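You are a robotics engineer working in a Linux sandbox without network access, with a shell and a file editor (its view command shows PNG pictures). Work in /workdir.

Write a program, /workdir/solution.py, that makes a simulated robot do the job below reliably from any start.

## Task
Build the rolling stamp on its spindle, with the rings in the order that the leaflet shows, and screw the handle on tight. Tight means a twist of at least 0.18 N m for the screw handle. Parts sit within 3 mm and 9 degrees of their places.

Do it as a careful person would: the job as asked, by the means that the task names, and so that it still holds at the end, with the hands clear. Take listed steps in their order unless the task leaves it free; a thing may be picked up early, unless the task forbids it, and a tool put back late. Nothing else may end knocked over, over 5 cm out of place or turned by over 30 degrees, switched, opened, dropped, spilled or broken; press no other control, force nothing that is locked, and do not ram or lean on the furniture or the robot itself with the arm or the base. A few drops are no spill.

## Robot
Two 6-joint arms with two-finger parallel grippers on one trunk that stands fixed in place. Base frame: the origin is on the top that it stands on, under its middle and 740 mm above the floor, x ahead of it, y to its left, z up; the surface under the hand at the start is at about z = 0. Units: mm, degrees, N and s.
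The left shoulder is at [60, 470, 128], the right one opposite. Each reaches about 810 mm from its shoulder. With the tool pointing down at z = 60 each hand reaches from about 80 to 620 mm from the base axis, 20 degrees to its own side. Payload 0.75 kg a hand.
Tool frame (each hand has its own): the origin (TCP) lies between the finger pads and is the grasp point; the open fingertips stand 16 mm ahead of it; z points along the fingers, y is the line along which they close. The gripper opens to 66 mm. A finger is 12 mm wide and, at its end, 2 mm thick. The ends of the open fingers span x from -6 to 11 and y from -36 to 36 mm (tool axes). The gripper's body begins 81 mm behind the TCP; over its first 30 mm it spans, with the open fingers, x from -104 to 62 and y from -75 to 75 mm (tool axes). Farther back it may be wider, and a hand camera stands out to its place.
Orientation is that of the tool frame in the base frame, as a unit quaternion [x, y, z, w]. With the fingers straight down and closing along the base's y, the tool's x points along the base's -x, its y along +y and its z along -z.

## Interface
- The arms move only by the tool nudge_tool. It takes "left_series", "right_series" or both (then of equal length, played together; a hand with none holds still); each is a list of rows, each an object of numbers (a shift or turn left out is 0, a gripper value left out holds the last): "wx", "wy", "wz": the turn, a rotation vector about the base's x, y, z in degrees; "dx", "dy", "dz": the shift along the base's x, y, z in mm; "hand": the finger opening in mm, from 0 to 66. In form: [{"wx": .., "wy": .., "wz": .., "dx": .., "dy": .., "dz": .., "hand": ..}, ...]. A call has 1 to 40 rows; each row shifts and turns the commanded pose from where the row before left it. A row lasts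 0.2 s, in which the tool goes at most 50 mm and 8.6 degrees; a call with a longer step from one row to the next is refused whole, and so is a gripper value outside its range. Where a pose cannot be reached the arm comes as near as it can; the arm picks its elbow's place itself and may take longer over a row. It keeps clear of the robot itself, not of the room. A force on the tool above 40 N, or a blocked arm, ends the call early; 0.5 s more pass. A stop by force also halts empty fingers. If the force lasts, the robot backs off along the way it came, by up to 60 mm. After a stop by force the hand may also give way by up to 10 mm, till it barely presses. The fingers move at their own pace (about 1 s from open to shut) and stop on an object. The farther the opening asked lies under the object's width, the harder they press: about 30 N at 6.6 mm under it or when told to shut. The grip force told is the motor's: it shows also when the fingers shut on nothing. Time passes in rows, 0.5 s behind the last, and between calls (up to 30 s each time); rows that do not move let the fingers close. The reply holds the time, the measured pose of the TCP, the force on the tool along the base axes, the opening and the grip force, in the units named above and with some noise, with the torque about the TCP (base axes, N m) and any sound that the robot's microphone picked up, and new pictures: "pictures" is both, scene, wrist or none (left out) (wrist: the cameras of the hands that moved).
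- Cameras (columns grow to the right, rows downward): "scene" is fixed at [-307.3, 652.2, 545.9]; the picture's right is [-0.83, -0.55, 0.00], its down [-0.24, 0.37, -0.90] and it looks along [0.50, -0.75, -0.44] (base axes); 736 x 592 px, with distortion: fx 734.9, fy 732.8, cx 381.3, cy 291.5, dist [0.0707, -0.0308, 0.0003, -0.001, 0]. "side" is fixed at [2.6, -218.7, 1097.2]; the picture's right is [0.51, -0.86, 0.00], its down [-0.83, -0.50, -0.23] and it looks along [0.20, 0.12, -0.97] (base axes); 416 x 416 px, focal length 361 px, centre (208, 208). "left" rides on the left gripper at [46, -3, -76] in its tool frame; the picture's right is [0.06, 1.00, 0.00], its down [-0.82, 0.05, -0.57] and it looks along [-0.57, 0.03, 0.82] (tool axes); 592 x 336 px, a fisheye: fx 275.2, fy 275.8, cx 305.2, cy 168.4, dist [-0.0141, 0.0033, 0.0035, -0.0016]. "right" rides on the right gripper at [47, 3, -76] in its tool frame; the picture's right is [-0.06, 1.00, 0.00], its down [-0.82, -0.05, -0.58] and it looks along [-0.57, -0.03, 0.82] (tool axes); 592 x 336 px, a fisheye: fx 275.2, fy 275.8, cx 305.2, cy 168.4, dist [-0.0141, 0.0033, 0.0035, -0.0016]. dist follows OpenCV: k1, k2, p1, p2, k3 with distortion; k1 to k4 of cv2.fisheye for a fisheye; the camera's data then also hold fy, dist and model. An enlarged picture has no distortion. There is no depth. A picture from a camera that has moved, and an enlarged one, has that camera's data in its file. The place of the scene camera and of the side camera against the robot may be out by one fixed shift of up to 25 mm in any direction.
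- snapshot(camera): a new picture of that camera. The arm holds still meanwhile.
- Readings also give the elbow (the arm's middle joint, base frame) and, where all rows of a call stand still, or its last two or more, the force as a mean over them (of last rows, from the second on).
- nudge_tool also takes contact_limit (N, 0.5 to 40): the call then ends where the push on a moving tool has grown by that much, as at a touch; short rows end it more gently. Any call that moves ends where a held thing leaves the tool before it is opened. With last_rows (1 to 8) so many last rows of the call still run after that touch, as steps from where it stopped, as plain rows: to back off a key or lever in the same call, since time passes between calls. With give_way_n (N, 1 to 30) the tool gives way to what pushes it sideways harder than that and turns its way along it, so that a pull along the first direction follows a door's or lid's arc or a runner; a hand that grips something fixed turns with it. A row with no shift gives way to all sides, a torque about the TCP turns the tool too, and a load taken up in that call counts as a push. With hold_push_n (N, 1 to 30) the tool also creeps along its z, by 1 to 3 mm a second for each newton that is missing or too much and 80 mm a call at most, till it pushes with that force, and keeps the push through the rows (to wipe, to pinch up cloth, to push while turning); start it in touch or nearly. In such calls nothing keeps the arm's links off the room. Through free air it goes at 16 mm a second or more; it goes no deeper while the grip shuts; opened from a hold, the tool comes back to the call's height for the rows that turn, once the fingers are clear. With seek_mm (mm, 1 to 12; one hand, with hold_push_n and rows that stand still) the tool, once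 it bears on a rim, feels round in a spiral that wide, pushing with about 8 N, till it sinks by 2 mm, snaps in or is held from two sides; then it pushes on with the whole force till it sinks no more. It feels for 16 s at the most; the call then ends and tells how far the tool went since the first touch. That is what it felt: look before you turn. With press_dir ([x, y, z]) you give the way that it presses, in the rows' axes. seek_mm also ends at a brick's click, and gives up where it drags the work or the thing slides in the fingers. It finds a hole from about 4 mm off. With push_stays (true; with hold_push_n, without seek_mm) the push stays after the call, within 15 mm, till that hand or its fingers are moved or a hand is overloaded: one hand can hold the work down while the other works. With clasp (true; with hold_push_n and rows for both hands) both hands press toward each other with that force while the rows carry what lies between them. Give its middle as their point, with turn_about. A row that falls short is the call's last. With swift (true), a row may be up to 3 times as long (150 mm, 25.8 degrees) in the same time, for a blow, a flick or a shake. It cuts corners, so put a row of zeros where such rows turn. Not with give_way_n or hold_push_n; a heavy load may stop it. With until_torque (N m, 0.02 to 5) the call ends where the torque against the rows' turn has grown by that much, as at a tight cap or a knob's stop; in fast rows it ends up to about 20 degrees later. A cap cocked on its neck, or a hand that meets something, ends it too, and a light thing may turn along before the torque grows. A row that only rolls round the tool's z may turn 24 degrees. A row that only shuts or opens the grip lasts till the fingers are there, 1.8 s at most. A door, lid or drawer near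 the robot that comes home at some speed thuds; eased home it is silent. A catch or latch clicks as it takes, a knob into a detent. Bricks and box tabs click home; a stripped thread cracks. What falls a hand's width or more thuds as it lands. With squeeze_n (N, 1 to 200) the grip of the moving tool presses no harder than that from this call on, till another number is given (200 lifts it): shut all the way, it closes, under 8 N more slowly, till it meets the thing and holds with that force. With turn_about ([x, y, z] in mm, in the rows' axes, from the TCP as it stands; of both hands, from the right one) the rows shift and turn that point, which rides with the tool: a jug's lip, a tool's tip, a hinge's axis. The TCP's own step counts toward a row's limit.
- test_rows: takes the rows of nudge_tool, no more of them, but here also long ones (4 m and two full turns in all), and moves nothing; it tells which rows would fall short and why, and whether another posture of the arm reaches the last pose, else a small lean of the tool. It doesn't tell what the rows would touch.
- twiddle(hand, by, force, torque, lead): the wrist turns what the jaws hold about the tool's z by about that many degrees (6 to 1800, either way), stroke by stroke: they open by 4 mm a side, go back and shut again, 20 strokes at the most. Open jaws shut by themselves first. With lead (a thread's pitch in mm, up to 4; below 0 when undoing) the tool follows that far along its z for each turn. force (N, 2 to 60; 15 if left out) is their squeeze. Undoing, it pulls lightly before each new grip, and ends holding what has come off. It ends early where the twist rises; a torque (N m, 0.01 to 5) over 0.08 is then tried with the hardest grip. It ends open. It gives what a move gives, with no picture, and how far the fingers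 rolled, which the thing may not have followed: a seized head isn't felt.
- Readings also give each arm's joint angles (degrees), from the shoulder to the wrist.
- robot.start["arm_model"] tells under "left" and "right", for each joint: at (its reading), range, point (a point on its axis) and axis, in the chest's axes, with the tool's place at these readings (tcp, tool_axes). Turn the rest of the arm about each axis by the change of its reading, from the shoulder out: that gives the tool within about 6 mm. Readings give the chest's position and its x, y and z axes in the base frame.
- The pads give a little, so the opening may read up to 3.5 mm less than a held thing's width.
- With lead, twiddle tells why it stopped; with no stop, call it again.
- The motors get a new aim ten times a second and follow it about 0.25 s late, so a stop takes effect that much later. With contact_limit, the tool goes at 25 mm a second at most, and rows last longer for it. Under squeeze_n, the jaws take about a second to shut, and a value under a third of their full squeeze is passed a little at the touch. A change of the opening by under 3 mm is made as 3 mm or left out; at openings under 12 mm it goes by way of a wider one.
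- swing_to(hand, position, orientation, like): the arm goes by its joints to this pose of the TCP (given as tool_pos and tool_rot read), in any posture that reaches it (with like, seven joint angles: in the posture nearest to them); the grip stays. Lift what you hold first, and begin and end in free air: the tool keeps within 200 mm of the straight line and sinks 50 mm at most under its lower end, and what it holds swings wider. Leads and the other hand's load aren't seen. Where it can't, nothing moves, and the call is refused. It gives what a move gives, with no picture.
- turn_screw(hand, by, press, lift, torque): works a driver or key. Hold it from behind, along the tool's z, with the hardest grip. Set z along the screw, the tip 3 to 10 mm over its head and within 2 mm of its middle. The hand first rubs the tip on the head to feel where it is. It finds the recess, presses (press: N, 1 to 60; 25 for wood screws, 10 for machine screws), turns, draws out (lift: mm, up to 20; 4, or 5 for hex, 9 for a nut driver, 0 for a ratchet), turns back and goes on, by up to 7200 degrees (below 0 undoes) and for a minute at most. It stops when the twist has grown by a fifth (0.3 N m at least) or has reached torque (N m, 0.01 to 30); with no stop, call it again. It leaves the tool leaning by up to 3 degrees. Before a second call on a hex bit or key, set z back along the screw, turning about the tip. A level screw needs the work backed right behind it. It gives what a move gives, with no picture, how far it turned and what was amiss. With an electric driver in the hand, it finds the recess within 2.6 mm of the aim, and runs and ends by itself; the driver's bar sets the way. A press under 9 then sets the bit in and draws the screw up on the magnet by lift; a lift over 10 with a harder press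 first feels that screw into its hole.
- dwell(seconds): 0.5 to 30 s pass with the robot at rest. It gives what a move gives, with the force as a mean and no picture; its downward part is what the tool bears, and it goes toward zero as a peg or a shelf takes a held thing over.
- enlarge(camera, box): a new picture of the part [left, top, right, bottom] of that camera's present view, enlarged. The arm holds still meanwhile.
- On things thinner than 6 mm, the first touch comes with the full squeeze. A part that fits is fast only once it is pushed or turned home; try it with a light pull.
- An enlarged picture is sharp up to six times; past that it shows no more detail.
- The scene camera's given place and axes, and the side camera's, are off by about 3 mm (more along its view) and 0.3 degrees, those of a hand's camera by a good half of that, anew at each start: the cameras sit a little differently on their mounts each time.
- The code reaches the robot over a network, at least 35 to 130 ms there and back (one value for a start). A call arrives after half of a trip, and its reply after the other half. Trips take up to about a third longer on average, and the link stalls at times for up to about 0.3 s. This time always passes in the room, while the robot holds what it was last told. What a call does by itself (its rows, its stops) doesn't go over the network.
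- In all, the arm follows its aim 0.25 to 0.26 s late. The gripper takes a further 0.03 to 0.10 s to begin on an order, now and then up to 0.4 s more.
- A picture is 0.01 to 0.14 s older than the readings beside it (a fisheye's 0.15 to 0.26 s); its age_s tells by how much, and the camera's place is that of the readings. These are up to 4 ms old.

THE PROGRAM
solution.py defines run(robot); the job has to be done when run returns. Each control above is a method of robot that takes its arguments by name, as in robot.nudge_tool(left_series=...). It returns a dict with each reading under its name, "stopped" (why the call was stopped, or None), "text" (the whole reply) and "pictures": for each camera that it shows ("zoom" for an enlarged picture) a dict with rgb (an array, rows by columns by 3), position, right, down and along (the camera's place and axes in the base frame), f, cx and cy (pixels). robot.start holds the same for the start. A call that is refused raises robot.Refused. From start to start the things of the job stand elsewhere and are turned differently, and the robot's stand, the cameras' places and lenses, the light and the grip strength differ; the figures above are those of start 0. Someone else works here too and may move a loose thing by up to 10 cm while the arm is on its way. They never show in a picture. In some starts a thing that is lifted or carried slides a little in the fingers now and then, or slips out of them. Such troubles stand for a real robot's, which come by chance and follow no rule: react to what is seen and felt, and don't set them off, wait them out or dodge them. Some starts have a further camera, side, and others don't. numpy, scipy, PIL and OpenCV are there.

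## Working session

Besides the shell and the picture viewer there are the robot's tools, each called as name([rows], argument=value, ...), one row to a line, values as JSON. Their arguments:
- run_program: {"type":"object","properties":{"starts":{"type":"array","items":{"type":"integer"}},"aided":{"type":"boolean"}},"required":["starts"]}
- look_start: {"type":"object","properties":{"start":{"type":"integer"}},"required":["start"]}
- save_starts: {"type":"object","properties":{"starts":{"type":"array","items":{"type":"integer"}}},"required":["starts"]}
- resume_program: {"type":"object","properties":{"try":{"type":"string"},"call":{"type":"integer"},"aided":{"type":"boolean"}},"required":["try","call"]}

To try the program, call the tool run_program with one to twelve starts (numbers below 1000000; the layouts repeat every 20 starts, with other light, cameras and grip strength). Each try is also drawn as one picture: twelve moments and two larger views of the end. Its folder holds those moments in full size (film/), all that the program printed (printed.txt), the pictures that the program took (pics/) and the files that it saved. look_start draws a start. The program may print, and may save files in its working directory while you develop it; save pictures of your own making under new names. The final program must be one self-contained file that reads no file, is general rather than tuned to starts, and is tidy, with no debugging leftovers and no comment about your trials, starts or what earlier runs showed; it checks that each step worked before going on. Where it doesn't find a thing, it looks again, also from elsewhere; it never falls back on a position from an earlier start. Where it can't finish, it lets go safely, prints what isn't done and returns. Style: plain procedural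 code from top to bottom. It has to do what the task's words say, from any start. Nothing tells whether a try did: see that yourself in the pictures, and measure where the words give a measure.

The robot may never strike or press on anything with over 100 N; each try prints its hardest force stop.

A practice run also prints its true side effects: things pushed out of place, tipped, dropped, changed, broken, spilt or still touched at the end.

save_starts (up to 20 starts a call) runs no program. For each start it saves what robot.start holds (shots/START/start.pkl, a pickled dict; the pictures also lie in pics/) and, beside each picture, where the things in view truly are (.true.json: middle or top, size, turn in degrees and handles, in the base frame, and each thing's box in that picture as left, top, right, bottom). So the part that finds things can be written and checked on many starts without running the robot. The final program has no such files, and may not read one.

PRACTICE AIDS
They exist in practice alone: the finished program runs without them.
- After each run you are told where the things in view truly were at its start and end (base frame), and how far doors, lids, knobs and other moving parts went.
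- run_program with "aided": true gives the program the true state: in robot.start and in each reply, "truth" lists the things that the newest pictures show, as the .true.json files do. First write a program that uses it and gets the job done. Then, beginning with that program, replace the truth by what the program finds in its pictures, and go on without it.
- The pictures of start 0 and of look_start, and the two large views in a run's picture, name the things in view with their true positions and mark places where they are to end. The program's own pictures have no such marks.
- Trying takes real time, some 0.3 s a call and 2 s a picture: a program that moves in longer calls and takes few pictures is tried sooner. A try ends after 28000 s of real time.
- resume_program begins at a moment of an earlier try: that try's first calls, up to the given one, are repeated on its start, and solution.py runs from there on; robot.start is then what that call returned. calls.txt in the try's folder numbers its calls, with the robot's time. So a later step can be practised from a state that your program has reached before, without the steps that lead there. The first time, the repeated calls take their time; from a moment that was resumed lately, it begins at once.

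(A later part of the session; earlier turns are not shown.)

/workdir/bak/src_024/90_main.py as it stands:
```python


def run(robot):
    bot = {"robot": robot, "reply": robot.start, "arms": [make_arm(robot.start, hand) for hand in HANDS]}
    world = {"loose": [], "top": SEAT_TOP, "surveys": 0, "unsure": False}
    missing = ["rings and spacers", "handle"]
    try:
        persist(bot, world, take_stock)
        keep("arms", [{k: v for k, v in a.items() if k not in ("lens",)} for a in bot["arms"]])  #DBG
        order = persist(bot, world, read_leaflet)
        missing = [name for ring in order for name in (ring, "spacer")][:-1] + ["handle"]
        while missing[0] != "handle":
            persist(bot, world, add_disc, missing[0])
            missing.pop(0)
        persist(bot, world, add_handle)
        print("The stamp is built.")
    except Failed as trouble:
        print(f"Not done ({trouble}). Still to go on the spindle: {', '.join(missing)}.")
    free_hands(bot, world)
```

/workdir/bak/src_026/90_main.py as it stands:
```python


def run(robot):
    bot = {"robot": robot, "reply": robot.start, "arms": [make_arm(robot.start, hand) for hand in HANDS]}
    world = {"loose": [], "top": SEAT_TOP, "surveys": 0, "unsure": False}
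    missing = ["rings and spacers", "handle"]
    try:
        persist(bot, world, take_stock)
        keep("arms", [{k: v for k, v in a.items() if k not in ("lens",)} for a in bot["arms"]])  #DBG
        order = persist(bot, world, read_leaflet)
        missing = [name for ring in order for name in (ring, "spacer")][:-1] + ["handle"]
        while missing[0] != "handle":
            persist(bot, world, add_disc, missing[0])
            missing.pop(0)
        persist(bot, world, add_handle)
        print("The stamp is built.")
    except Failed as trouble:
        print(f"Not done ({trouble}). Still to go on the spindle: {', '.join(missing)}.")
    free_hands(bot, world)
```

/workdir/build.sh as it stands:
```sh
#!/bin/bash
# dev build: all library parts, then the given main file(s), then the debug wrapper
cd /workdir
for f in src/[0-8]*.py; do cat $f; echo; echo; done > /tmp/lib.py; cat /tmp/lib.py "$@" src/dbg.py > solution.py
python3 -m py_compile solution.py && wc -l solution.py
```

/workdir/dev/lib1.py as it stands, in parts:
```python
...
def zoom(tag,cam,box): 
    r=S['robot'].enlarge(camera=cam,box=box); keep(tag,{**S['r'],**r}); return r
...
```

run_program(starts=[7001,7106,7208,7309,7412,7513,7616,7717,7800,7904,8005,8118])

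```text
start 7001: the program ran to its end; ended at 792 s after 462 calls; force stops 0; side effects: none; picture: runs/027_start7001/film.png
truly, at the start (base frame, mm): red stamp ring middle [235.0, 205.0, 16.0], turned -90.0 degrees; white spacer middle [155.0, -170.0, 13.0], turned 90.0 degrees; blue stamp ring middle [155.0, 110.0, 16.0], turned -73.0 degrees; white spacer middle [141.0, -266.0, 13.0], turned 67.0 degrees; yellow stamp ring middle [357.0, 259.0, 16.0], turned 19.0 degrees; white spacer middle [48.0, -143.0, 4.0], turned -133.0 degrees; green stamp ring middle [235.0, 110.0, 16.0], turned -39.0 degrees; white spacer middle [235.0, -265.0, 13.0], turned 90.0 degrees; orange stamp ring middle [153.0, 261.0, 16.0], turned -105.0 degrees; white spacer middle [389.0, -206.0, 13.0], turned 45.0 degrees; purple stamp ring middle [379.0, -127.0, 16.0], turned 122.0 degrees; screw handle middle [252.0, -370.0, 23.0], turned -57.0 degrees; stamp spindle middle [225.0, -30.0, 114.0], turned -90.0 degrees; rolling stamp work board middle [265.0, -30.0, 25.0], turned -90.0 degrees; rolling stamp leaflet middle [540.0, -30.0, 133.0], turned -90.0 degrees
truly, at the end (base frame, mm): red stamp ring middle [225.0, -30.0, 86.0], turned 27.0 degrees; white spacer middle [225.0, -30.0, 141.0], turned -151.0 degrees; blue stamp ring middle [225.0, -30.0, 108.0], turned 147.0 degrees; white spacer middle [225.0, -31.0, 185.0], turned -178.0 degrees; yellow stamp ring middle [225.0, -30.0, 130.0], turned -153.0 degrees; white spacer middle [225.0, -30.0, 97.0], turned -115.0 degrees; green stamp ring middle [225.0, -30.0, 152.0], turned 86.0 degrees; white spacer middle [225.0, -30.0, 163.0], turned -134.0 degrees; orange stamp ring middle [225.0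, -30.0, 174.0], turned 147.0 degrees; white spacer middle [225.0, -30.0, 119.0], turned -157.0 degrees; purple stamp ring middle [225.0, -30.0, 196.0], turned -93.0 degrees; screw handle middle [225.0, -30.0, 236.0], turned 170.0 degrees
The handle is tight, with 0.36 N m.
The stamp is built.

start 7106: the program ran to its end; ended at 825 s after 479 calls; force stops 0; side effects: none; picture: runs/027_start7106/film.png
truly, at the start (base frame, mm): red stamp ring middle [335.0, 255.0, 16.0], turned -90.0 degrees; white spacer middle [255.0, -120.0, 13.0], turned 90.0 degrees; blue stamp ring middle [266.0, 329.0, 16.0], turned -19.0 degrees; white spacer middle [161.0, -218.0, 4.0], turned 39.0 degrees; yellow stamp ring middle [424.0, 317.0, 16.0], turned -14.0 degrees; white spacer middle [335.0, -120.0, 13.0], turned 90.0 degrees; green stamp ring middle [335.0, 160.0, 16.0], turned -39.0 degrees; white spacer middle [365.0, -246.0, 13.0], turned 46.0 degrees; orange stamp ring middle [132.0, 306.0, 7.0], turned 116.0 degrees; white spacer middle [476.0, 62.0, 13.0], turned 130.0 degrees; purple stamp ring middle [467.0, 162.0, 16.0], turned 102.0 degrees; screw handle middle [442.0, -243.0, 27.0], turned -91.0 degrees; stamp spindle middle [325.0, 20.0, 114.0], turned -90.0 degrees; rolling stamp work board middle [365.0, 20.0, 25.0], turned -90.0 degrees; rolling stamp leaflet middle [641.0, -52.0, 133.0], turned -89.0 degrees
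truly, at the end (base frame, mm): red stamp ring middle [325.0, 20.0, 86.0], turned 147.0 degrees; white spacer middle [326.0, 20.0, 97.0], turned -34.0 degrees; blue stamp ring middle [325.0, 20.0, 108.0], turned -154.0 degrees; white spacer middle [325.0, 20.0, 141.0], turned -85.0 degrees; yellow stamp ring middle [325.0, 20.0, 130.0], turned 87.0 degrees; white spacer middle [325.0, 20.0, 119.0], turned 86.0 degrees; green stamp ring middle [325.0, 20.0, 152.0], turned 86.0 degrees; white spacer middle [325.0, 20.0, 185.0], turned 143.0 degrees; orange stamp ring middle [325.0, 20.0, 174.0], turned -154.0 degrees; white spacer middle [325.0, 21.0, 163.0], turned 86.0 degrees; purple stamp ring middle [325.0, 20.0, 196.0], turned 147.0 degrees; screw handle middle [325.0, 20.0, 236.0], turned -81.0 degrees
The handle is tight, with 0.36 N m.
The stamp is built.

start 7208: the program ran to its end; ended at 775 s after 450 calls; force stops 0; side effects: none; picture: runs/027_start7208/film.png
truly, at the start (base frame, mm): red stamp ring middle [335.0, 155.0, 16.0], turned -90.0 degrees; white spacer middle [255.0, -220.0, 13.0], turned 90.0 degrees; blue stamp ring middle [255.0, 60.0, 16.0], turned -73.0 degrees; white spacer middle [190.0, -284.0, 9.0], turned 175.0 degrees; yellow stamp ring middle [470.0, 214.0, 16.0], turned 105.0 degrees; white spacer middle [335.0, -220.0, 13.0], turned 90.0 degrees; green stamp ring middle [335.0, 60.0, 16.0], turned -39.0 degrees; white spacer middle [267.0, -332.0, 13.0], turned -136.0 degrees; orange stamp ring middle [224.0, 218.0, 16.0], turned -3.0 degrees; white spacer middle [473.0, -69.0, 13.0], turned 166.0 degrees; purple stamp ring middle [463.0, 53.0, 16.0], turned 59.0 degrees; screw handle middle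 [488.0, -303.0, 27.0], turned 5.0 degrees; stamp spindle middle [325.0, -80.0, 114.0], turned -90.0 degrees; rolling stamp work board middle [365.0, -80.0, 25.0], turned -90.0 degrees; rolling stamp leaflet middle [640.0, -80.0, 133.0], turned -90.0 degrees
truly, at the end (base frame, mm): red stamp ring middle [325.0, -80.0, 86.0], turned 27.0 degrees; white spacer middle [325.0, -80.0, 119.0], turned -32.0 degrees; blue stamp ring middle [325.0, -80.0, 108.0], turned -34.0 degrees; white spacer middle [324.0, -80.0, 185.0], turned 52.0 degrees; yellow stamp ring middle [325.0, -80.0, 130.0], turned 147.0 degrees; white spacer middle [325.0, -79.0, 163.0], turned -33.0 degrees; green stamp ring middle [325.0, -80.0, 152.0], turned -34.0 degrees; white spacer middle [325.0, -79.0, 97.0], turned 1.0 degrees; orange stamp ring middle [325.0, -80.0, 174.0], turned 85.0 degrees; white spacer middle [325.0, -80.0, 141.0], turned 142.0 degrees; purple stamp ring middle [325.0, -80.0, 196.0], turned 26.0 degrees; screw handle middle [325.0, -80.0, 236.0], turned 89.0 degrees; stamp spindle middle [325.0, -80.0, 114.0], turned -93.0 degrees; rolling stamp work board middle [365.0, -80.0, 25.0], turned -90.0 degrees
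The handle is tight, with 0.39 N m.
The stamp is built.

start 7309: the program ran to its end; ended at 851 s after 479 calls; force stops 0; side effects: none; picture: runs/027_start7309/film.png
truly, at the start (base frame, mm): red stamp ring middle [285.0, 205.0, 16.0], turned -90.0 degrees; white spacer middle [205.0, -170.0, 13.0], turned 90.0 degrees; blue stamp ring middle [205.0, 110.0, 16.0], turned -73.0 degrees; white spacer middle [139.0, -182.0, 9.0], turned 165.0 degrees; yellow stamp ring middle [416.0, 242.0, 16.0], turned 90.0 degrees; white spacer middle [285.0, -170.0, 13.0], turned 90.0 degrees; green stamp ring middle [285.0, 110.0, 16.0], turned -39.0 degrees; white spacer middle [34.0, -162.0, 4.0], turned -52.0 degrees; orange stamp ring middle [205.0, 205.0, 16.0], turned -22.0 degrees; white spacer middle [439.0, -134.0, 13.0], turned 158.0 degrees; purple stamp ring middle [441.0, 67.0, 16.0], turned 54.0 degrees; screw handle middle [357.0, -292.0, 27.0], turned 135.0 degrees; stamp spindle middle [275.0, -30.0, 114.0], turned -90.0 degrees; rolling stamp work board middle [315.0, -30.0, 25.0], turned -90.0 degrees; rolling stamp leaflet middle [590.0, -30.0, 133.0], turned -90.0 degrees
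truly, at the end (base frame, mm): red stamp ring middle [275.0, -29.0, 86.0], turned 26.0 degrees; white spacer middle [275.0, -30.0, 163.0], turned -35.0 degrees; blue stamp ring middle [275.0, -30.0, 108.0], turned -94.0 degrees; white spacer middle [275.0, -30.0, 119.0], turned 40.0 degrees; yellow stamp ring middle [275.0, -29.0, 130.0], turned -94.0 degrees; white spacer middle [275.0, -30.0, 141.0], turned -34.0 degrees; green stamp ring middle [275.0, -29.0, 152.0], turned -34.0 degrees; white spacer middle [275.0, -29.0, 97.0], turned -18.0 degrees; orange stamp ring middle [275.0, -30.0, 174.0], turned -153.0 degrees; white spacer middle [274.0, -30.0, 185.0], turned -107.0 degrees; purple stamp ring middle [275.0, -30.0, 196.0], turned -35.0 degrees; screw handle middle [275.0, -30.0, 236.0], turned 162.0 degrees
The handle is tight, with 0.39 N m.
The stamp is built.

start 7412: the program ran to its end; ended at 811 s after 482 calls; force stops 0; side effects: none; picture: runs/027_start7412/film.png
truly, at the start (base frame, mm): red stamp ring middle [235.0, 255.0, 16.0], turned -90.0 degrees; white spacer middle [155.0, -120.0, 13.0], turned 90.0 degrees; blue stamp ring middle [155.0, 160.0, 16.0], turned -73.0 degrees; white spacer middle [131.0, -216.0, 13.0], turned -91.0 degrees; yellow stamp ring middle [358.0, 299.0, 16.0], turned 68.0 degrees; white spacer middle [235.0, -120.0, 13.0], turned 90.0 degrees; green stamp ring middle [235.0, 160.0, 16.0], turned -39.0 degrees; white spacer middle [43.0, -133.0, 4.0], turned -43.0 degrees; orange stamp ring middle [155.0, 255.0, 16.0], turned -22.0 degrees; white spacer middle [373.0, -181.0, 13.0], turned -53.0 degrees; purple stamp ring middle [340.0, 97.0, 16.0], turned -89.0 degrees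; screw handle middle [242.0, -289.0, 22.0], turned -163.0 degrees; stamp spindle middle [225.0, 20.0, 114.0], turned -90.0 degrees; rolling stamp work board middle [265.0, 20.0, 25.0], turned -90.0 degrees; rolling stamp leaflet middle [543.0, 3.0, 133.0], turned -90.0 degrees
truly, at the end (base frame, mm): red stamp ring middle [225.0, 20.0, 86.0], turned 146.0 degrees; white spacer middle [225.0, 20.0, 97.0], turned 95.0 degrees; blue stamp ring middle [225.0, 20.0, 108.0], turned -93.0 degrees; white spacer middle [225.0, 20.0, 163.0], turned 143.0 degrees; yellow stamp ring middle [225.0, 20.0, 130.0], turned 145.0 degrees; white spacer middle [225.0, 20.0, 119.0], turned -35.0 degrees; green stamp ring middle [225.0, 20.0, 152.0], turned 85.0 degrees; white spacer middle [225.0, 20.0, 185.0], turned 173.0 degrees; orange stamp ring middle [225.0, 20.0, 174.0], turned -155.0 degrees; white spacer middle [225.0, 20.0, 141.0], turned 102.0 degrees; purple stamp ring middle [225.0, 20.0, 196.0], turned 25.0 degrees; screw handle middle [225.0, 20.0, 236.0], turned -35.0 degrees
The handle is tight, with 0.38 N m.
The stamp is built.

start 7513: the program ran to its end; ended at 844 s after 527 calls; force stops 0; side effects: none; picture: runs/027_start7513/film.png
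truly, at the start (base frame, mm): red stamp ring middle [335.0, 155.0, 16.0], turned -90.0 degrees; white spacer middle [255.0, -220.0, 13.0], turned 90.0 degrees; blue stamp ring middle [255.0, 60.0, 16.0], turned -73.0 degrees; white spacer middle [112.0, -257.0, 4.0], turned 153.0 degrees; yellow stamp ring middle [493.0, 153.0, 16.0], turned 13.0 degrees; white spacer middle [335.0, -220.0, 13.0], turned 90.0 degrees; green stamp ring middle [335.0, 60.0, 16.0], turned -39.0 degrees; white spacer middle [340.0, -348.0, 13.0], turned -53.0 degrees; orange stamp ring middle [233.0, 217.0, 16.0], turned -168.0 degrees; white spacer middle [501.0, 53.0, 13.0], turned 144.0 degrees; purple stamp ring middle [488.0, -63.0, 16.0], turned 67.0 degrees; screw handle middle [419.0, -366.0, 27.0], turned -86.0 degrees; stamp spindle middle [325.0, -80.0, 114.0], turned -90.0 degrees; rolling stamp work board middle [365.0, -80.0, 25.0], turned -90.0 degrees; rolling stamp leaflet middle [645.0, -93.0, 133.0], turned -89.0 degrees
truly, at the end (base frame, mm): red stamp ring middle [325.0, -80.0, 86.0], turned 146.0 degrees; white spacer middle [325.0, -80.0, 119.0], turned -155.0 degrees; blue stamp ring middle [325.0, -80.0, 108.0], turned -35.0 degrees; white spacer middle [325.0, -80.0, 163.0], turned 24.0 degrees; yellow stamp ring middle [325.0, -80.0, 130.0], turned -94.0 degrees; white spacer middle [325.0, -80.0, 97.0], turned -34.0 degrees; green stamp ring middle [325.0, -80.0, 152.0], turned -34.0 degrees; white spacer middle [325.0, -81.0, 141.0], turned -136.0 degrees; orange stamp ring middle [325.0, -80.0, 174.0], turned 83.0 degrees; white spacer middle [325.0, -80.0, 185.0], turned 74.0 degrees; purple stamp ring middle [325.0, -80.0, 196.0], turned 86.0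 degrees; screw handle middle [325.0, -80.0, 236.0], turned 94.0 degrees; stamp spindle middle [325.0, -80.0, 114.0], turned -93.0 degrees; rolling stamp work board middle [365.0, -80.0, 25.0], turned -90.0 degrees
The handle is tight, with 0.41 N m.
The stamp is built.

start 7616: the program ran to its end; ended at 843 s after 483 calls; force stops 0; side effects: none; picture: runs/027_start7616/film.png
truly, at the start (base frame, mm): red stamp ring middle [235.0, 255.0, 16.0], turned -90.0 degrees; white spacer middle [155.0, -120.0, 13.0], turned 90.0 degrees; blue stamp ring middle [155.0, 160.0, 16.0], turned -73.0 degrees; white spacer middle [50.0, -198.0, 4.0], turned -116.0 degrees; yellow stamp ring middle [315.0, 255.0, 16.0], turned -56.0 degrees; white spacer middle [235.0, -120.0, 13.0], turned 90.0 degrees; green stamp ring middle [235.0, 160.0, 16.0], turned -39.0 degrees; white spacer middle [213.0, -235.0, 13.0], turned 125.0 degrees; orange stamp ring middle [170.0, 306.0, 16.0], turned -177.0 degrees; white spacer middle [375.0, -75.0, 13.0], turned -156.0 degrees; purple stamp ring middle [397.0, -144.0, 16.0], turned 19.0 degrees; screw handle middle [384.0, -272.0, 27.0], turned 176.0 degrees; stamp spindle middle [225.0, 20.0, 114.0], turned -90.0 degrees; rolling stamp work board middle [265.0, 20.0, 25.0], turned -90.0 degrees; rolling stamp leaflet middle [540.0, 20.0, 133.0], turned -90.0 degrees
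truly, at the end (base frame, mm): red stamp ring middle [225.0, 20.0, 86.0], turned 146.0 degrees; white spacer middle [226.0, 20.0, 119.0], turned 107.0 degrees; blue stamp ring middle [225.0, 20.0, 108.0], turned -94.0 degrees; white spacer middle [225.0, 20.0, 163.0], turned 101.0 degrees; yellow stamp ring middle [225.0, 20.0, 130.0], turned 146.0 degrees; white spacer middle [226.0, 20.0, 141.0], turned -39.0 degrees; green stamp ring middle [225.0, 20.0, 152.0], turned 86.0 degrees; white spacer middle [225.0, 19.0, 185.0], turned 20.0 degrees; orange stamp ring middle [225.0, 20.0, 174.0], turned -94.0 degrees; white spacer middle [226.0, 20.0, 97.0], turned -160.0 degrees; purple stamp ring middle [225.0, 20.0, 196.0], turned 145.0 degrees; screw handle middle [225.0, 20.0, 236.0], turned -31.0 degrees
The handle is tight, with 0.37 N m.
The stamp is built.

start 7717: the program ran to its end; ended at 855 s after 477 calls; force stops 0; side effects: none; picture: runs/027_start7717/film.png
truly, at the start (base frame, mm): red stamp ring middle [235.0, 205.0, 16.0], turned -90.0 degrees; white spacer middle [51.0, -178.0, 4.0], turned 8.0 degrees; blue stamp ring middle [155.0, 110.0, 16.0], turned -73.0 degrees; white spacer middle [155.0, -265.0, 13.0], turned 90.0 degrees; yellow stamp ring middle [337.0, 262.0, 16.0], turned -33.0 degrees; white spacer middle [235.0, -170.0, 13.0], turned 90.0 degrees; green stamp ring middle [235.0, 110.0, 16.0], turned -39.0 degrees; white spacer middle [235.0, -265.0, 13.0], turned 90.0 degrees; orange stamp ring middle [155.0, 205.0, 16.0], turned -22.0 degrees; white spacer middle [315.0, -170.0, 13.0], turned 90.0 degrees; purple stamp ring middle [371.0, 77.0, 16.0], turned 45.0 degrees; screw handle middle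 [313.0, -341.0, 22.0], turned -165.0 degrees; stamp spindle middle [225.0, -30.0, 114.0], turned -90.0 degrees; rolling stamp work board middle [265.0, -30.0, 25.0], turned -90.0 degrees; rolling stamp leaflet middle [545.0, -55.0, 133.0], turned -90.0 degrees
truly, at the end (base frame, mm): red stamp ring middle [225.0, -30.0, 86.0], turned 26.0 degrees; white spacer middle [225.0, -30.0, 119.0], turned 104.0 degrees; blue stamp ring middle [225.0, -30.0, 108.0], turned 145.0 degrees; white spacer middle [225.0, -30.0, 163.0], turned -152.0 degrees; yellow stamp ring middle [225.0, -30.0, 130.0], turned 26.0 degrees; white spacer middle [225.0, -30.0, 97.0], turned -47.0 degrees; green stamp ring middle [225.0, -30.0, 152.0], turned 85.0 degrees; white spacer middle [224.0, -30.0, 185.0], turned -13.0 degrees; orange stamp ring middle [225.0, -30.0, 174.0], turned 83.0 degrees; white spacer middle [224.0, -30.0, 141.0], turned -124.0 degrees; purple stamp ring middle [225.0, -30.0, 196.0], turned 26.0 degrees; screw handle middle [225.0, -30.0, 236.0], turned 167.0 degrees
The handle is tight, with 0.38 N m.
The stamp is built.

start 7800: the program ran to its end; ended at 1025 s after 579 calls; force stops 0; side effects: none; picture: runs/027_start7800/film.png
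truly, at the start (base frame, mm): red stamp ring middle [235.0, 255.0, 16.0], turned -90.0 degrees; white spacer middle [155.0, -120.0, 13.0], turned 90.0 degrees; blue stamp ring middle [155.0, 160.0, 16.0], turned -73.0 degrees; white spacer middle [141.0, -234.0, 13.0], turned -42.0 degrees; yellow stamp ring middle [345.0, 339.0, 16.0], turned -9.0 degrees; white spacer middle [235.0, -120.0, 13.0], turned 90.0 degrees; green stamp ring middle [235.0, 160.0, 16.0], turned -39.0 degrees; white spacer middle [-19.0, -99.0, 4.0], turned 100.0 degrees; orange stamp ring middle [155.0, 255.0, 16.0], turned -22.0 degrees; white spacer middle [358.0, 71.0, 13.0], turned -32.0 degrees; purple stamp ring middle [359.0, 209.0, 16.0], turned -67.0 degrees; screw handle middle [350.0, -283.0, 27.0], turned -75.0 degrees; stamp spindle middle [225.0, 20.0, 114.0], turned -90.0 degrees; rolling stamp work board middle [265.0, 20.0, 25.0], turned -90.0 degrees; rolling stamp leaflet middle [546.0, 8.0, 133.0], turned -90.0 degrees
truly, at the end (base frame, mm): red stamp ring middle [225.0, 20.0, 86.0], turned 146.0 degrees; white spacer middle [225.0, 20.0, 119.0], turned 106.0 degrees; blue stamp ring middle [225.0, 20.0, 108.0], turned -95.0 degrees; white spacer middle [225.0, 21.0, 163.0], turned -166.0 degrees; yellow stamp ring middle [225.0, 20.0, 130.0], turned -155.0 degrees; white spacer middle [225.0, 20.0, 141.0], turned -36.0 degrees; green stamp ring middle [225.0, 20.0, 152.0], turned 85.0 degrees; white spacer middle [224.0, 20.0, 185.0], turned 136.0 degrees; orange stamp ring middle [225.0, 20.0, 174.0], turned 84.0 degrees; white spacer middle [225.0, 21.0, 97.0], turned -14.0 degrees; purple stamp ring middle [225.0, 20.0, 196.0], turned 144.0 degrees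; screw handle middle [225.0, 20.0, 236.0], turned -90.0 degrees
Trouble: the fingers did not get down to the handle.
The handle is tight, with 0.40 N m.
The stamp is built.

start 7904: the program ran to its end; ended at 791 s after 494 calls; force stops 0; side effects: none; picture: runs/027_start7904/film.png
truly, at the start (base frame, mm): red stamp ring middle [235.0, 205.0, 16.0], turned -90.0 degrees; white spacer middle [155.0, -170.0, 13.0], turned 90.0 degrees; blue stamp ring middle [155.0, 110.0, 16.0], turned -73.0 degrees; white spacer middle [155.0, -265.0, 13.0], turned 90.0 degrees; yellow stamp ring middle [352.0, 245.0, 16.0], turned 43.0 degrees; white spacer middle [54.0, -173.0, 4.0], turned 165.0 degrees; green stamp ring middle [235.0, 110.0, 16.0], turned -39.0 degrees; white spacer middle [35.0, -243.0, 4.0], turned -147.0 degrees; orange stamp ring middle [9.0, 256.0, 7.0], turned -72.0 degrees; white spacer middle [394.0, -189.0, 13.0], turned -133.0 degrees; purple stamp ring middle [354.0, 79.0, 16.0], turned 39.0 degrees; screw handle middle [405.0, -286.0, 27.0], turned -168.0 degrees; stamp spindle middle [225.0, -30.0, 114.0], turned -90.0 degrees; rolling stamp work board middle [265.0, -30.0, 25.0], turned -90.0 degrees; rolling stamp leaflet middle [541.0, -17.0, 133.0], turned -91.0 degrees
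truly, at the end (base frame, mm): red stamp ring middle [225.0, -30.0, 86.0], turned 27.0 degrees; white spacer middle [225.0, -30.0, 141.0], turned 88.0 degrees; blue stamp ring middle [225.0, -30.0, 108.0], turned 147.0 degrees; white spacer middle [225.0, -30.0, 163.0], turned -153.0 degrees; yellow stamp ring middle [225.0, -30.0, 130.0], turned -94.0 degrees; white spacer middle [225.0, -29.0, 97.0], turned -180.0 degrees; green stamp ring middle [225.0, -30.0, 152.0], turned 86.0 degrees; white spacer middle [225.0, -30.0, 119.0], turned 68.0 degrees; orange stamp ring middle [225.0, -30.0, 174.0], turned 87.0 degrees; white spacer middle [225.0, -30.0, 185.0], turned 0.0 degrees; purple stamp ring middle [225.0, -30.0, 196.0], turned 27.0 degrees; screw handle middle [225.0, -30.0, 236.0], turned -3.0 degrees
The handle is tight, with 0.40 N m.
The stamp is built.

start 8005: the program ran to its end; ended at 836 s after 473 calls; force stops 0; side effects: none; picture: runs/027_start8005/film.png
truly, at the start (base frame, mm): red stamp ring middle [235.0, 255.0, 16.0], turned -90.0 degrees; white spacer middle [155.0, -120.0, 13.0], turned 90.0 degrees; blue stamp ring middle [155.0, 160.0, 16.0], turned -73.0 degrees; white spacer middle [69.0, -195.0, 4.0], turned 17.0 degrees; yellow stamp ring middle [313.0, 347.0, 16.0], turned -35.0 degrees; white spacer middle [235.0, -120.0, 13.0], turned 90.0 degrees; green stamp ring middle [235.0, 160.0, 16.0], turned -39.0 degrees; white spacer middle [262.0, -233.0, 13.0], turned 170.0 degrees; orange stamp ring middle [155.0, 255.0, 16.0], turned -22.0 degrees; white spacer middle [363.0, -15.0, 13.0], turned 88.0 degrees; purple stamp ring middle [336.0, 64.0, 16.0], turned -98.0 degrees; screw handle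 middle [376.0, -234.0, 27.0], turned 140.0 degrees; stamp spindle middle [225.0, 20.0, 114.0], turned -90.0 degrees; rolling stamp work board middle [265.0, 20.0, 25.0], turned -90.0 degrees; rolling stamp leaflet middle [540.0, 20.0, 133.0], turned -90.0 degrees
truly, at the end (base frame, mm): red stamp ring middle [225.0, 20.0, 86.0], turned 26.0 degrees; white spacer middle [225.0, 20.0, 97.0], turned 105.0 degrees; blue stamp ring middle [225.0, 20.0, 108.0], turned -95.0 degrees; white spacer middle [225.0, 20.0, 141.0], turned 111.0 degrees; yellow stamp ring middle [225.0, 21.0, 130.0], turned 25.0 degrees; white spacer middle [226.0, 20.0, 119.0], turned -38.0 degrees; green stamp ring middle [225.0, 20.0, 152.0], turned 25.0 degrees; white spacer middle [225.0, 20.0, 163.0], turned -53.0 degrees; orange stamp ring middle [225.0, 20.0, 174.0], turned 85.0 degrees; white spacer middle [224.0, 20.0, 185.0], turned 104.0 degrees; purple stamp ring middle [225.0, 20.0, 196.0], turned -34.0 degrees; screw handle middle [225.0, 20.0, 236.0], turned 96.0 degrees
The handle is tight, with 0.40 N m.
The stamp is built.

start 8118: the program ran to its end; ended at 895 s after 537 calls; force stops 0; side effects: none; picture: runs/027_start8118/film.png
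truly, at the start (base frame, mm): red stamp ring middle [335.0, 255.0, 16.0], turned -90.0 degrees; white spacer middle [255.0, -120.0, 13.0], turned 90.0 degrees; blue stamp ring middle [255.0, 160.0, 16.0], turned -73.0 degrees; white spacer middle [283.0, -222.0, 13.0], turned 132.0 degrees; yellow stamp ring middle [478.0, 254.0, 16.0], turned -36.0 degrees; white spacer middle [335.0, -120.0, 13.0], turned 90.0 degrees; green stamp ring middle [335.0, 160.0, 16.0], turned -39.0 degrees; white spacer middle [145.0, -150.0, 4.0], turned -57.0 degrees; orange stamp ring middle [255.0, 255.0, 16.0], turned -22.0 degrees; white spacer middle [471.0, 176.0, 13.0], turned -75.0 degrees; purple stamp ring middle [445.0, 96.0, 16.0], turned 36.0 degrees; screw handle middle [417.0, -279.0, 27.0], turned -119.0 degrees; stamp spindle middle [325.0, 20.0, 114.0], turned -90.0 degrees; rolling stamp work board middle [365.0, 20.0, 25.0], turned -90.0 degrees; rolling stamp leaflet middle [640.0, 20.0, 133.0], turned -90.0 degrees
truly, at the end (base frame, mm): red stamp ring middle [325.0, 20.0, 86.0], turned -33.0 degrees; white spacer middle [325.0, 20.0, 119.0], turned 106.0 degrees; blue stamp ring middle [325.0, 20.0, 108.0], turned 147.0 degrees; white spacer middle [325.0, 20.0, 163.0], turned 25.0 degrees; yellow stamp ring middle [325.0, 20.0, 130.0], turned 25.0 degrees; white spacer middle [326.0, 20.0, 141.0], turned -33.0 degrees; green stamp ring middle [325.0, 20.0, 152.0], turned 85.0 degrees; white spacer middle [325.0, 20.0, 97.0], turned -39.0 degrees; orange stamp ring middle [325.0, 20.0, 174.0], turned 85.0 degrees; white spacer middle [324.0, 20.0, 185.0], turned 157.0 degrees; purple stamp ring middle [325.0, 20.0, 196.0], turned 85.0 degrees; screw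 handle middle [325.0, 20.0, 236.0], turned -81.0 degrees
The handle is tight, with 0.34 N m.
The stamp is built.
```

View /workdir/runs/027_start7800/film.png

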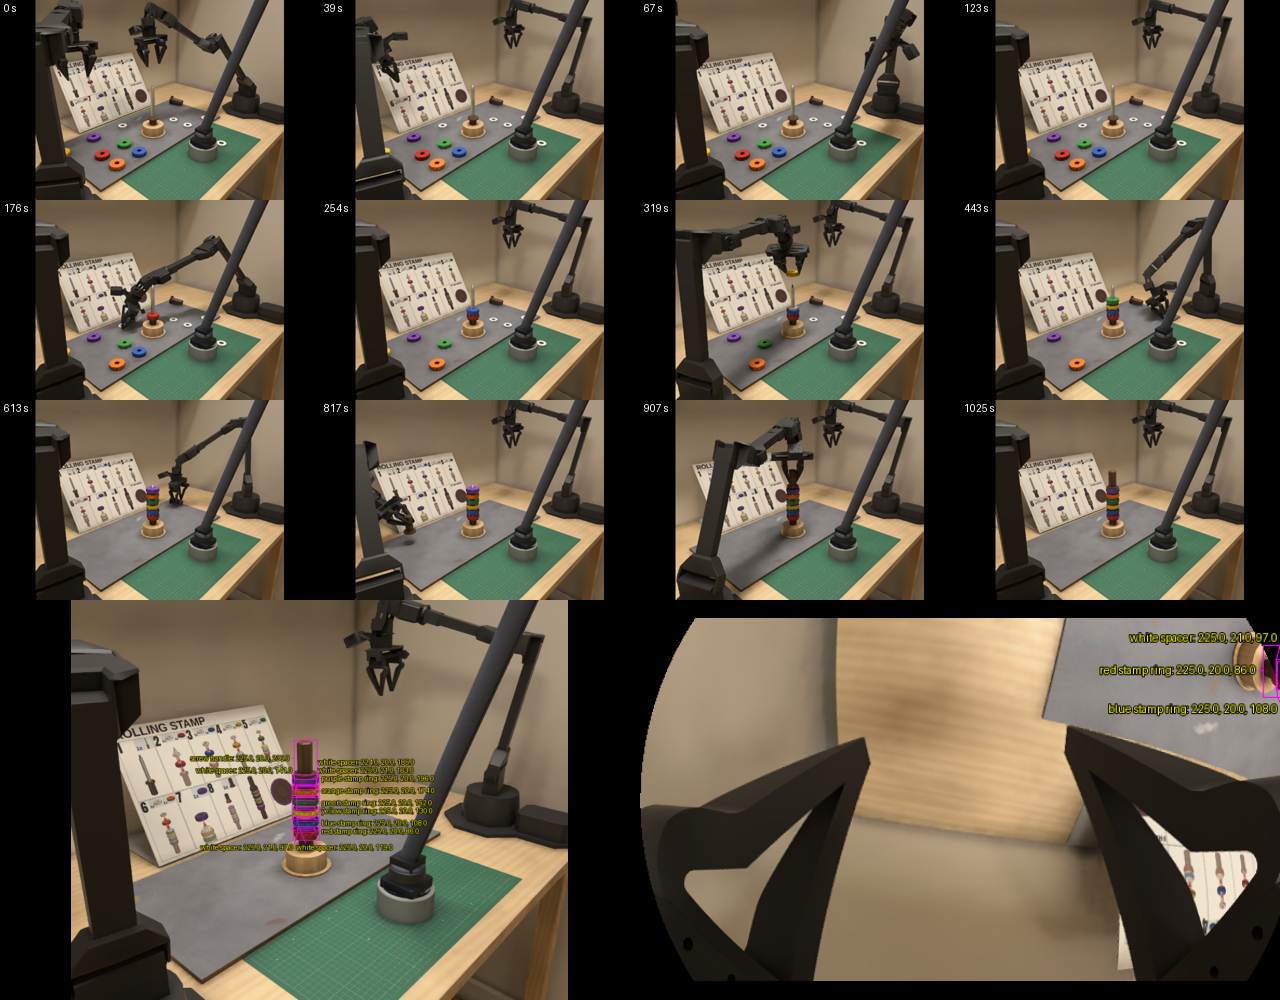

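```bash
cd /workdir && ls runs/027_start7800 | head; sed -n 1,3p runs/027_start7800/calls.txt | cut -c1-250; awk 'NR>345 && NR<420' runs/027_start7800/calls.txt | cut -c1-110 | grep -nE "enlarge|snapshot|contact|stop" | head -40; ls runs/027_start7800/pics | grep png | sed -n 62,90p | tr '\n' ' '
```

```text
calls.txt
film
film.png
pics
printed.txt
solution.py
1 2.2 s nudge_tool
2 5.9 s nudge_tool
3 9.1 s nudge_tool
3:348 557.4 s snapshot
4:349 557.6 s enlarge
15:360 574.0 s enlarge
33:378 593.1 s enlarge
36:381 600.8 s snapshot
37:382 601.8 s enlarge
40:385 610.4 s enlarge
47:392 622.4 s snapshot
54:399 642.0 s snapshot
55:400 642.9 s enlarge
59:404 656.2 s enlarge
331_zoom.png 338_zoom.png 351_zoom.png 355_right.png 356_zoom.png 369_zoom.png 385_zoom.png 390_left.png 391_zoom.png 402_zoom.png 421_zoom.png 424_right.png 425_zoom.png 428_zoom.png 436_right.png 443_right.png 444_zoom.png 449_zoom.png 469_left.png 472_left.png 474_left.png 476_left.png 478_left.png 480_left.png 482_left.png 484_left.png 486_left.png 488_left.png 491_right.png 
```

```bash
cd /workdir && ./build.sh src/90_main.py
```

```text
1936 solution.py
```

run_program(starts=[7800])

```text
start 7800: the program ran to its end; ended at 882 s after 476 calls; force stops 0; side effects: none; picture: runs/028_start7800/film.png
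truly, at the start (base frame, mm): red stamp ring middle [235.0, 255.0, 16.0], turned -90.0 degrees; white spacer middle [155.0, -120.0, 13.0], turned 90.0 degrees; blue stamp ring middle [155.0, 160.0, 16.0], turned -73.0 degrees; white spacer middle [141.0, -234.0, 13.0], turned -42.0 degrees; yellow stamp ring middle [345.0, 339.0, 16.0], turned -9.0 degrees; white spacer middle [235.0, -120.0, 13.0], turned 90.0 degrees; green stamp ring middle [235.0, 160.0, 16.0], turned -39.0 degrees; white spacer middle [-19.0, -99.0, 4.0], turned 100.0 degrees; orange stamp ring middle [155.0, 255.0, 16.0], turned -22.0 degrees; white spacer middle [358.0, 71.0, 13.0], turned -32.0 degrees; purple stamp ring middle [359.0, 209.0, 16.0], turned -67.0 degrees; screw handle middle [350.0, -283.0, 27.0], turned -75.0 degrees; stamp spindle middle [225.0, 20.0, 114.0], turned -90.0 degrees; rolling stamp work board middle [265.0, 20.0, 25.0], turned -90.0 degrees; rolling stamp leaflet middle [546.0, 8.0, 133.0], turned -90.0 degrees
truly, at the end (base frame, mm): red stamp ring middle [225.0, 20.0, 86.0], turned 145.0 degrees; white spacer middle [225.0, 19.0, 119.0], turned 106.0 degrees; blue stamp ring middle [225.0, 20.0, 108.0], turned -94.0 degrees; white spacer middle [225.0, 20.0, 163.0], turned -165.0 degrees; yellow stamp ring middle [225.0, 20.0, 130.0], turned -154.0 degrees; white spacer middle [225.0, 20.0, 141.0], turned -36.0 degrees; green stamp ring middle [225.0, 20.0, 152.0], turned 87.0 degrees; white spacer middle [226.0, 20.0, 185.0], turned 135.0 degrees; orange stamp ring middle [225.0, 20.0, 174.0], turned 86.0 degrees; white spacer middle [225.0, 20.0, 97.0], turned -9.0 degrees; purple stamp ring middle [225.0, 20.0, 196.0], turned 26.0 degrees; screw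 handle middle [225.0, 20.0, 236.0], turned -89.0 degrees
The handle is tight, with 0.39 N m.
The stamp is built.
```

```bash
cd /workdir && cp bak/solution_final1.py solution.py; r=$(ls -d runs/028_*); sed -n '/seated purple/,/lowered/p' $r/log.txt | grep -vE "adjust|stand |stock" | cut -c1-210 | head -40
```

```text
 348  584.0 seated purple 0.98 [1.14 0.38 0.16] 0.03264205656971869 [274.7    0.52 129.91]
 352  592.1 handle 0.91 2.69 [ 348.58 -282.75   27.48] -165.0 95.7
 352  592.1 handle plan 69 right 14 [ 33.44   7.84 121.12  -0.43  50.28  18.91] (array([344.79, -84.85,  27.  ]), array([ 0.  ,  1.  , -0.09]))
 355  602.0 handle close 0.86 [ 1.41  0.78 -0.82] [ 0.33 -0.22  0.18]
 356  604.3    settled 0 [-0.49 -0.15 -0.29]
 358  606.6    settled 1 [-0.39 -0.27  0.65]
 359  608.0 shut handle 25.0 [-0.19 -0.   -0.39]
 362  613.9 held handle 0.83 [ 0.88  0.81 -0.66] [0.92 0.45 0.79] [-7.49  0.81  1.69] [1.   0.01 0.08]
 368  624.2    settled 3 [ 0.34 -1.11 -0.69]
 373  635.4 handle 0.80 1.88 [343.65 -85.75  27.73] 90.0 95.0
 373  635.4 handle plan 39 left 9 [ -57.49   43.51   67.58  -22.83   45.38 -134.76] (array([299.79, 230.15,  42.  ]), array([0., 0., 1.]))
 377  649.5 handle close 0.91 [ 0.76  0.25 -0.06] [-0.51  0.3  -0.04]
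 378  651.6    settled 0 [-0.93 -0.31 -1.78]
 385  658.1    settled 6 [-0.01  0.66  0.16]
 386  659.5 shut handle 25.0 [ 1.26 -1.61  0.75]
 389  670.0 held handle 0.86 [-0.81 -0.17  1.81] [ 0.45  0.63 -0.02] [ 6.89 -0.17  5.73] [-0.91  0.   -0.41]
 392  677.4    settled 0 [-1.11 -0.44  0.22]
 397  685.8 handle 0.93 1.82 [299.94 230.33  42.  ] -169.0 0.3
 397  685.8 handle plan 0 left 0 [-44.69   8.39 119.6   -0.48  52.27 105.87] None
 400  695.6 handle close 0.86 [-0.64 -0.36  0.68] [-0.11  0.07  0.  ]
 403  699.5    settled 2 [0.44 0.26 0.86]
 405  702.1    settled 1 [-0.47 -0.7   0.38]
 406  703.5 shut handle 25.3 [-0.42 -0.   -1.38]
 409  709.5 held handle 0.82 [ 0.24 -0.49 -0.9 ] [ 0.12 -0.24 -0.23] [ 1.01 -0.49 -7.51] [ 0.01 -0.   -1.  ]
 412  716.0    settled 2 [ 0.71 -0.15 -1.99]
 413  716.0 tip 0.92 [0.45 0.24 0.03] [-0.02 -0.07 -0.03]
 415  717.7 held handle 0.83 [0.09 0.23 0.2 ] [-0.04  0.17 -0.32] [ 1.1  -0.26 -7.31] [ 0. -0. -1.]
 418  723.4    settled 2 [-0.22  0.16 -0.88]
 419  725.6 lowered 4.9 [ 1.6  -0.05 -4.91] [7.7, -20.1, 8.3] 0.8950546187036786
```

```bash
cd /workdir && cmp solution.py bak/solution_final1.py && cmp solution.py runs/027_start7800/solution.py && echo "final in place"; sed -n 404,424p runs/027_start7800/calls.txt | cut -c1-120 | tr '\n' ';'; echo; python3 - <<'EOF'
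import cv2,numpy as np
d='/workdir/runs/027_start7800/pics/'
import glob,os
fs=sorted(glob.glob(d+'*zoom.png'),key=lambda f:int(os.path.basename(f).split('_')[0]))
fs=[f for f in fs if 440<=int(os.path.basename(f).split('_')[0])<=600][:5]
print([os.path.basename(f) for f in fs])
cv2.imwrite('/workdir/v/a.jpg',np.hstack([cv2.resize(cv2.imread(f),(250,250)) for f in fs]))
EOF
```

```text
final in place
404 656.2 s enlarge;405 658.3 s nudge_tool;406 659.2 s nudge_tool;407 660.8 s nudge_tool;408 661.6 s nudge_tool;409 662.5 s nudge_tool;410 663.4 s nudge_tool;411 664.2 s nudge_tool;412 665.1 s nudge_tool;413 665.9 s nudge_tool;414 666.8 s nudge_tool;415 667.6 s nudge_tool;416 668.7 s nudge_tool;417 669.5 s nudge_tool;418 671.3 s nudge_tool;419 672.2 s nudge_tool;420 676.6 s nudge_tool;421 677.7 s nudge_tool;422 679.3 s nudge_tool;423 682.6 s nudge_tool;424 682.7 s snapshot;
['444_zoom.png', '449_zoom.png', '515_zoom.png', '518_zoom.png', '522_zoom.png']
```

View /workdir/v/a.jpg

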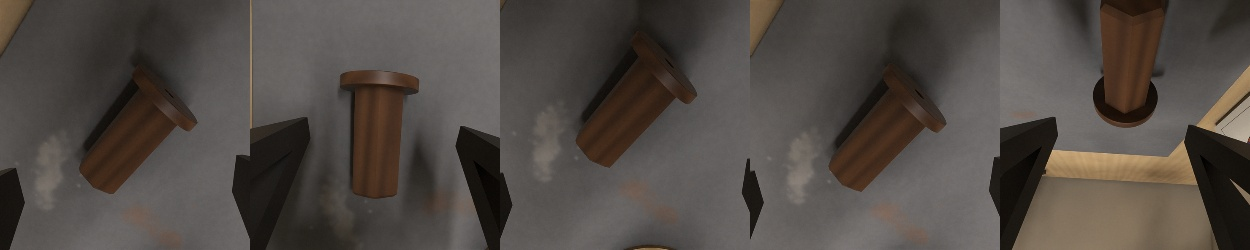

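```bash
cd /workdir && cmp solution.py bak/solution_final1.py && echo same && wc -l solution.py && grep -nE "open\(|pickle|truth|imwrite|\.save\(" solution.py | head; python3 -c "import ast;ast.parse(open('solution.py').read());print('parses')"
```

```text
same
1851 solution.py
parses
```

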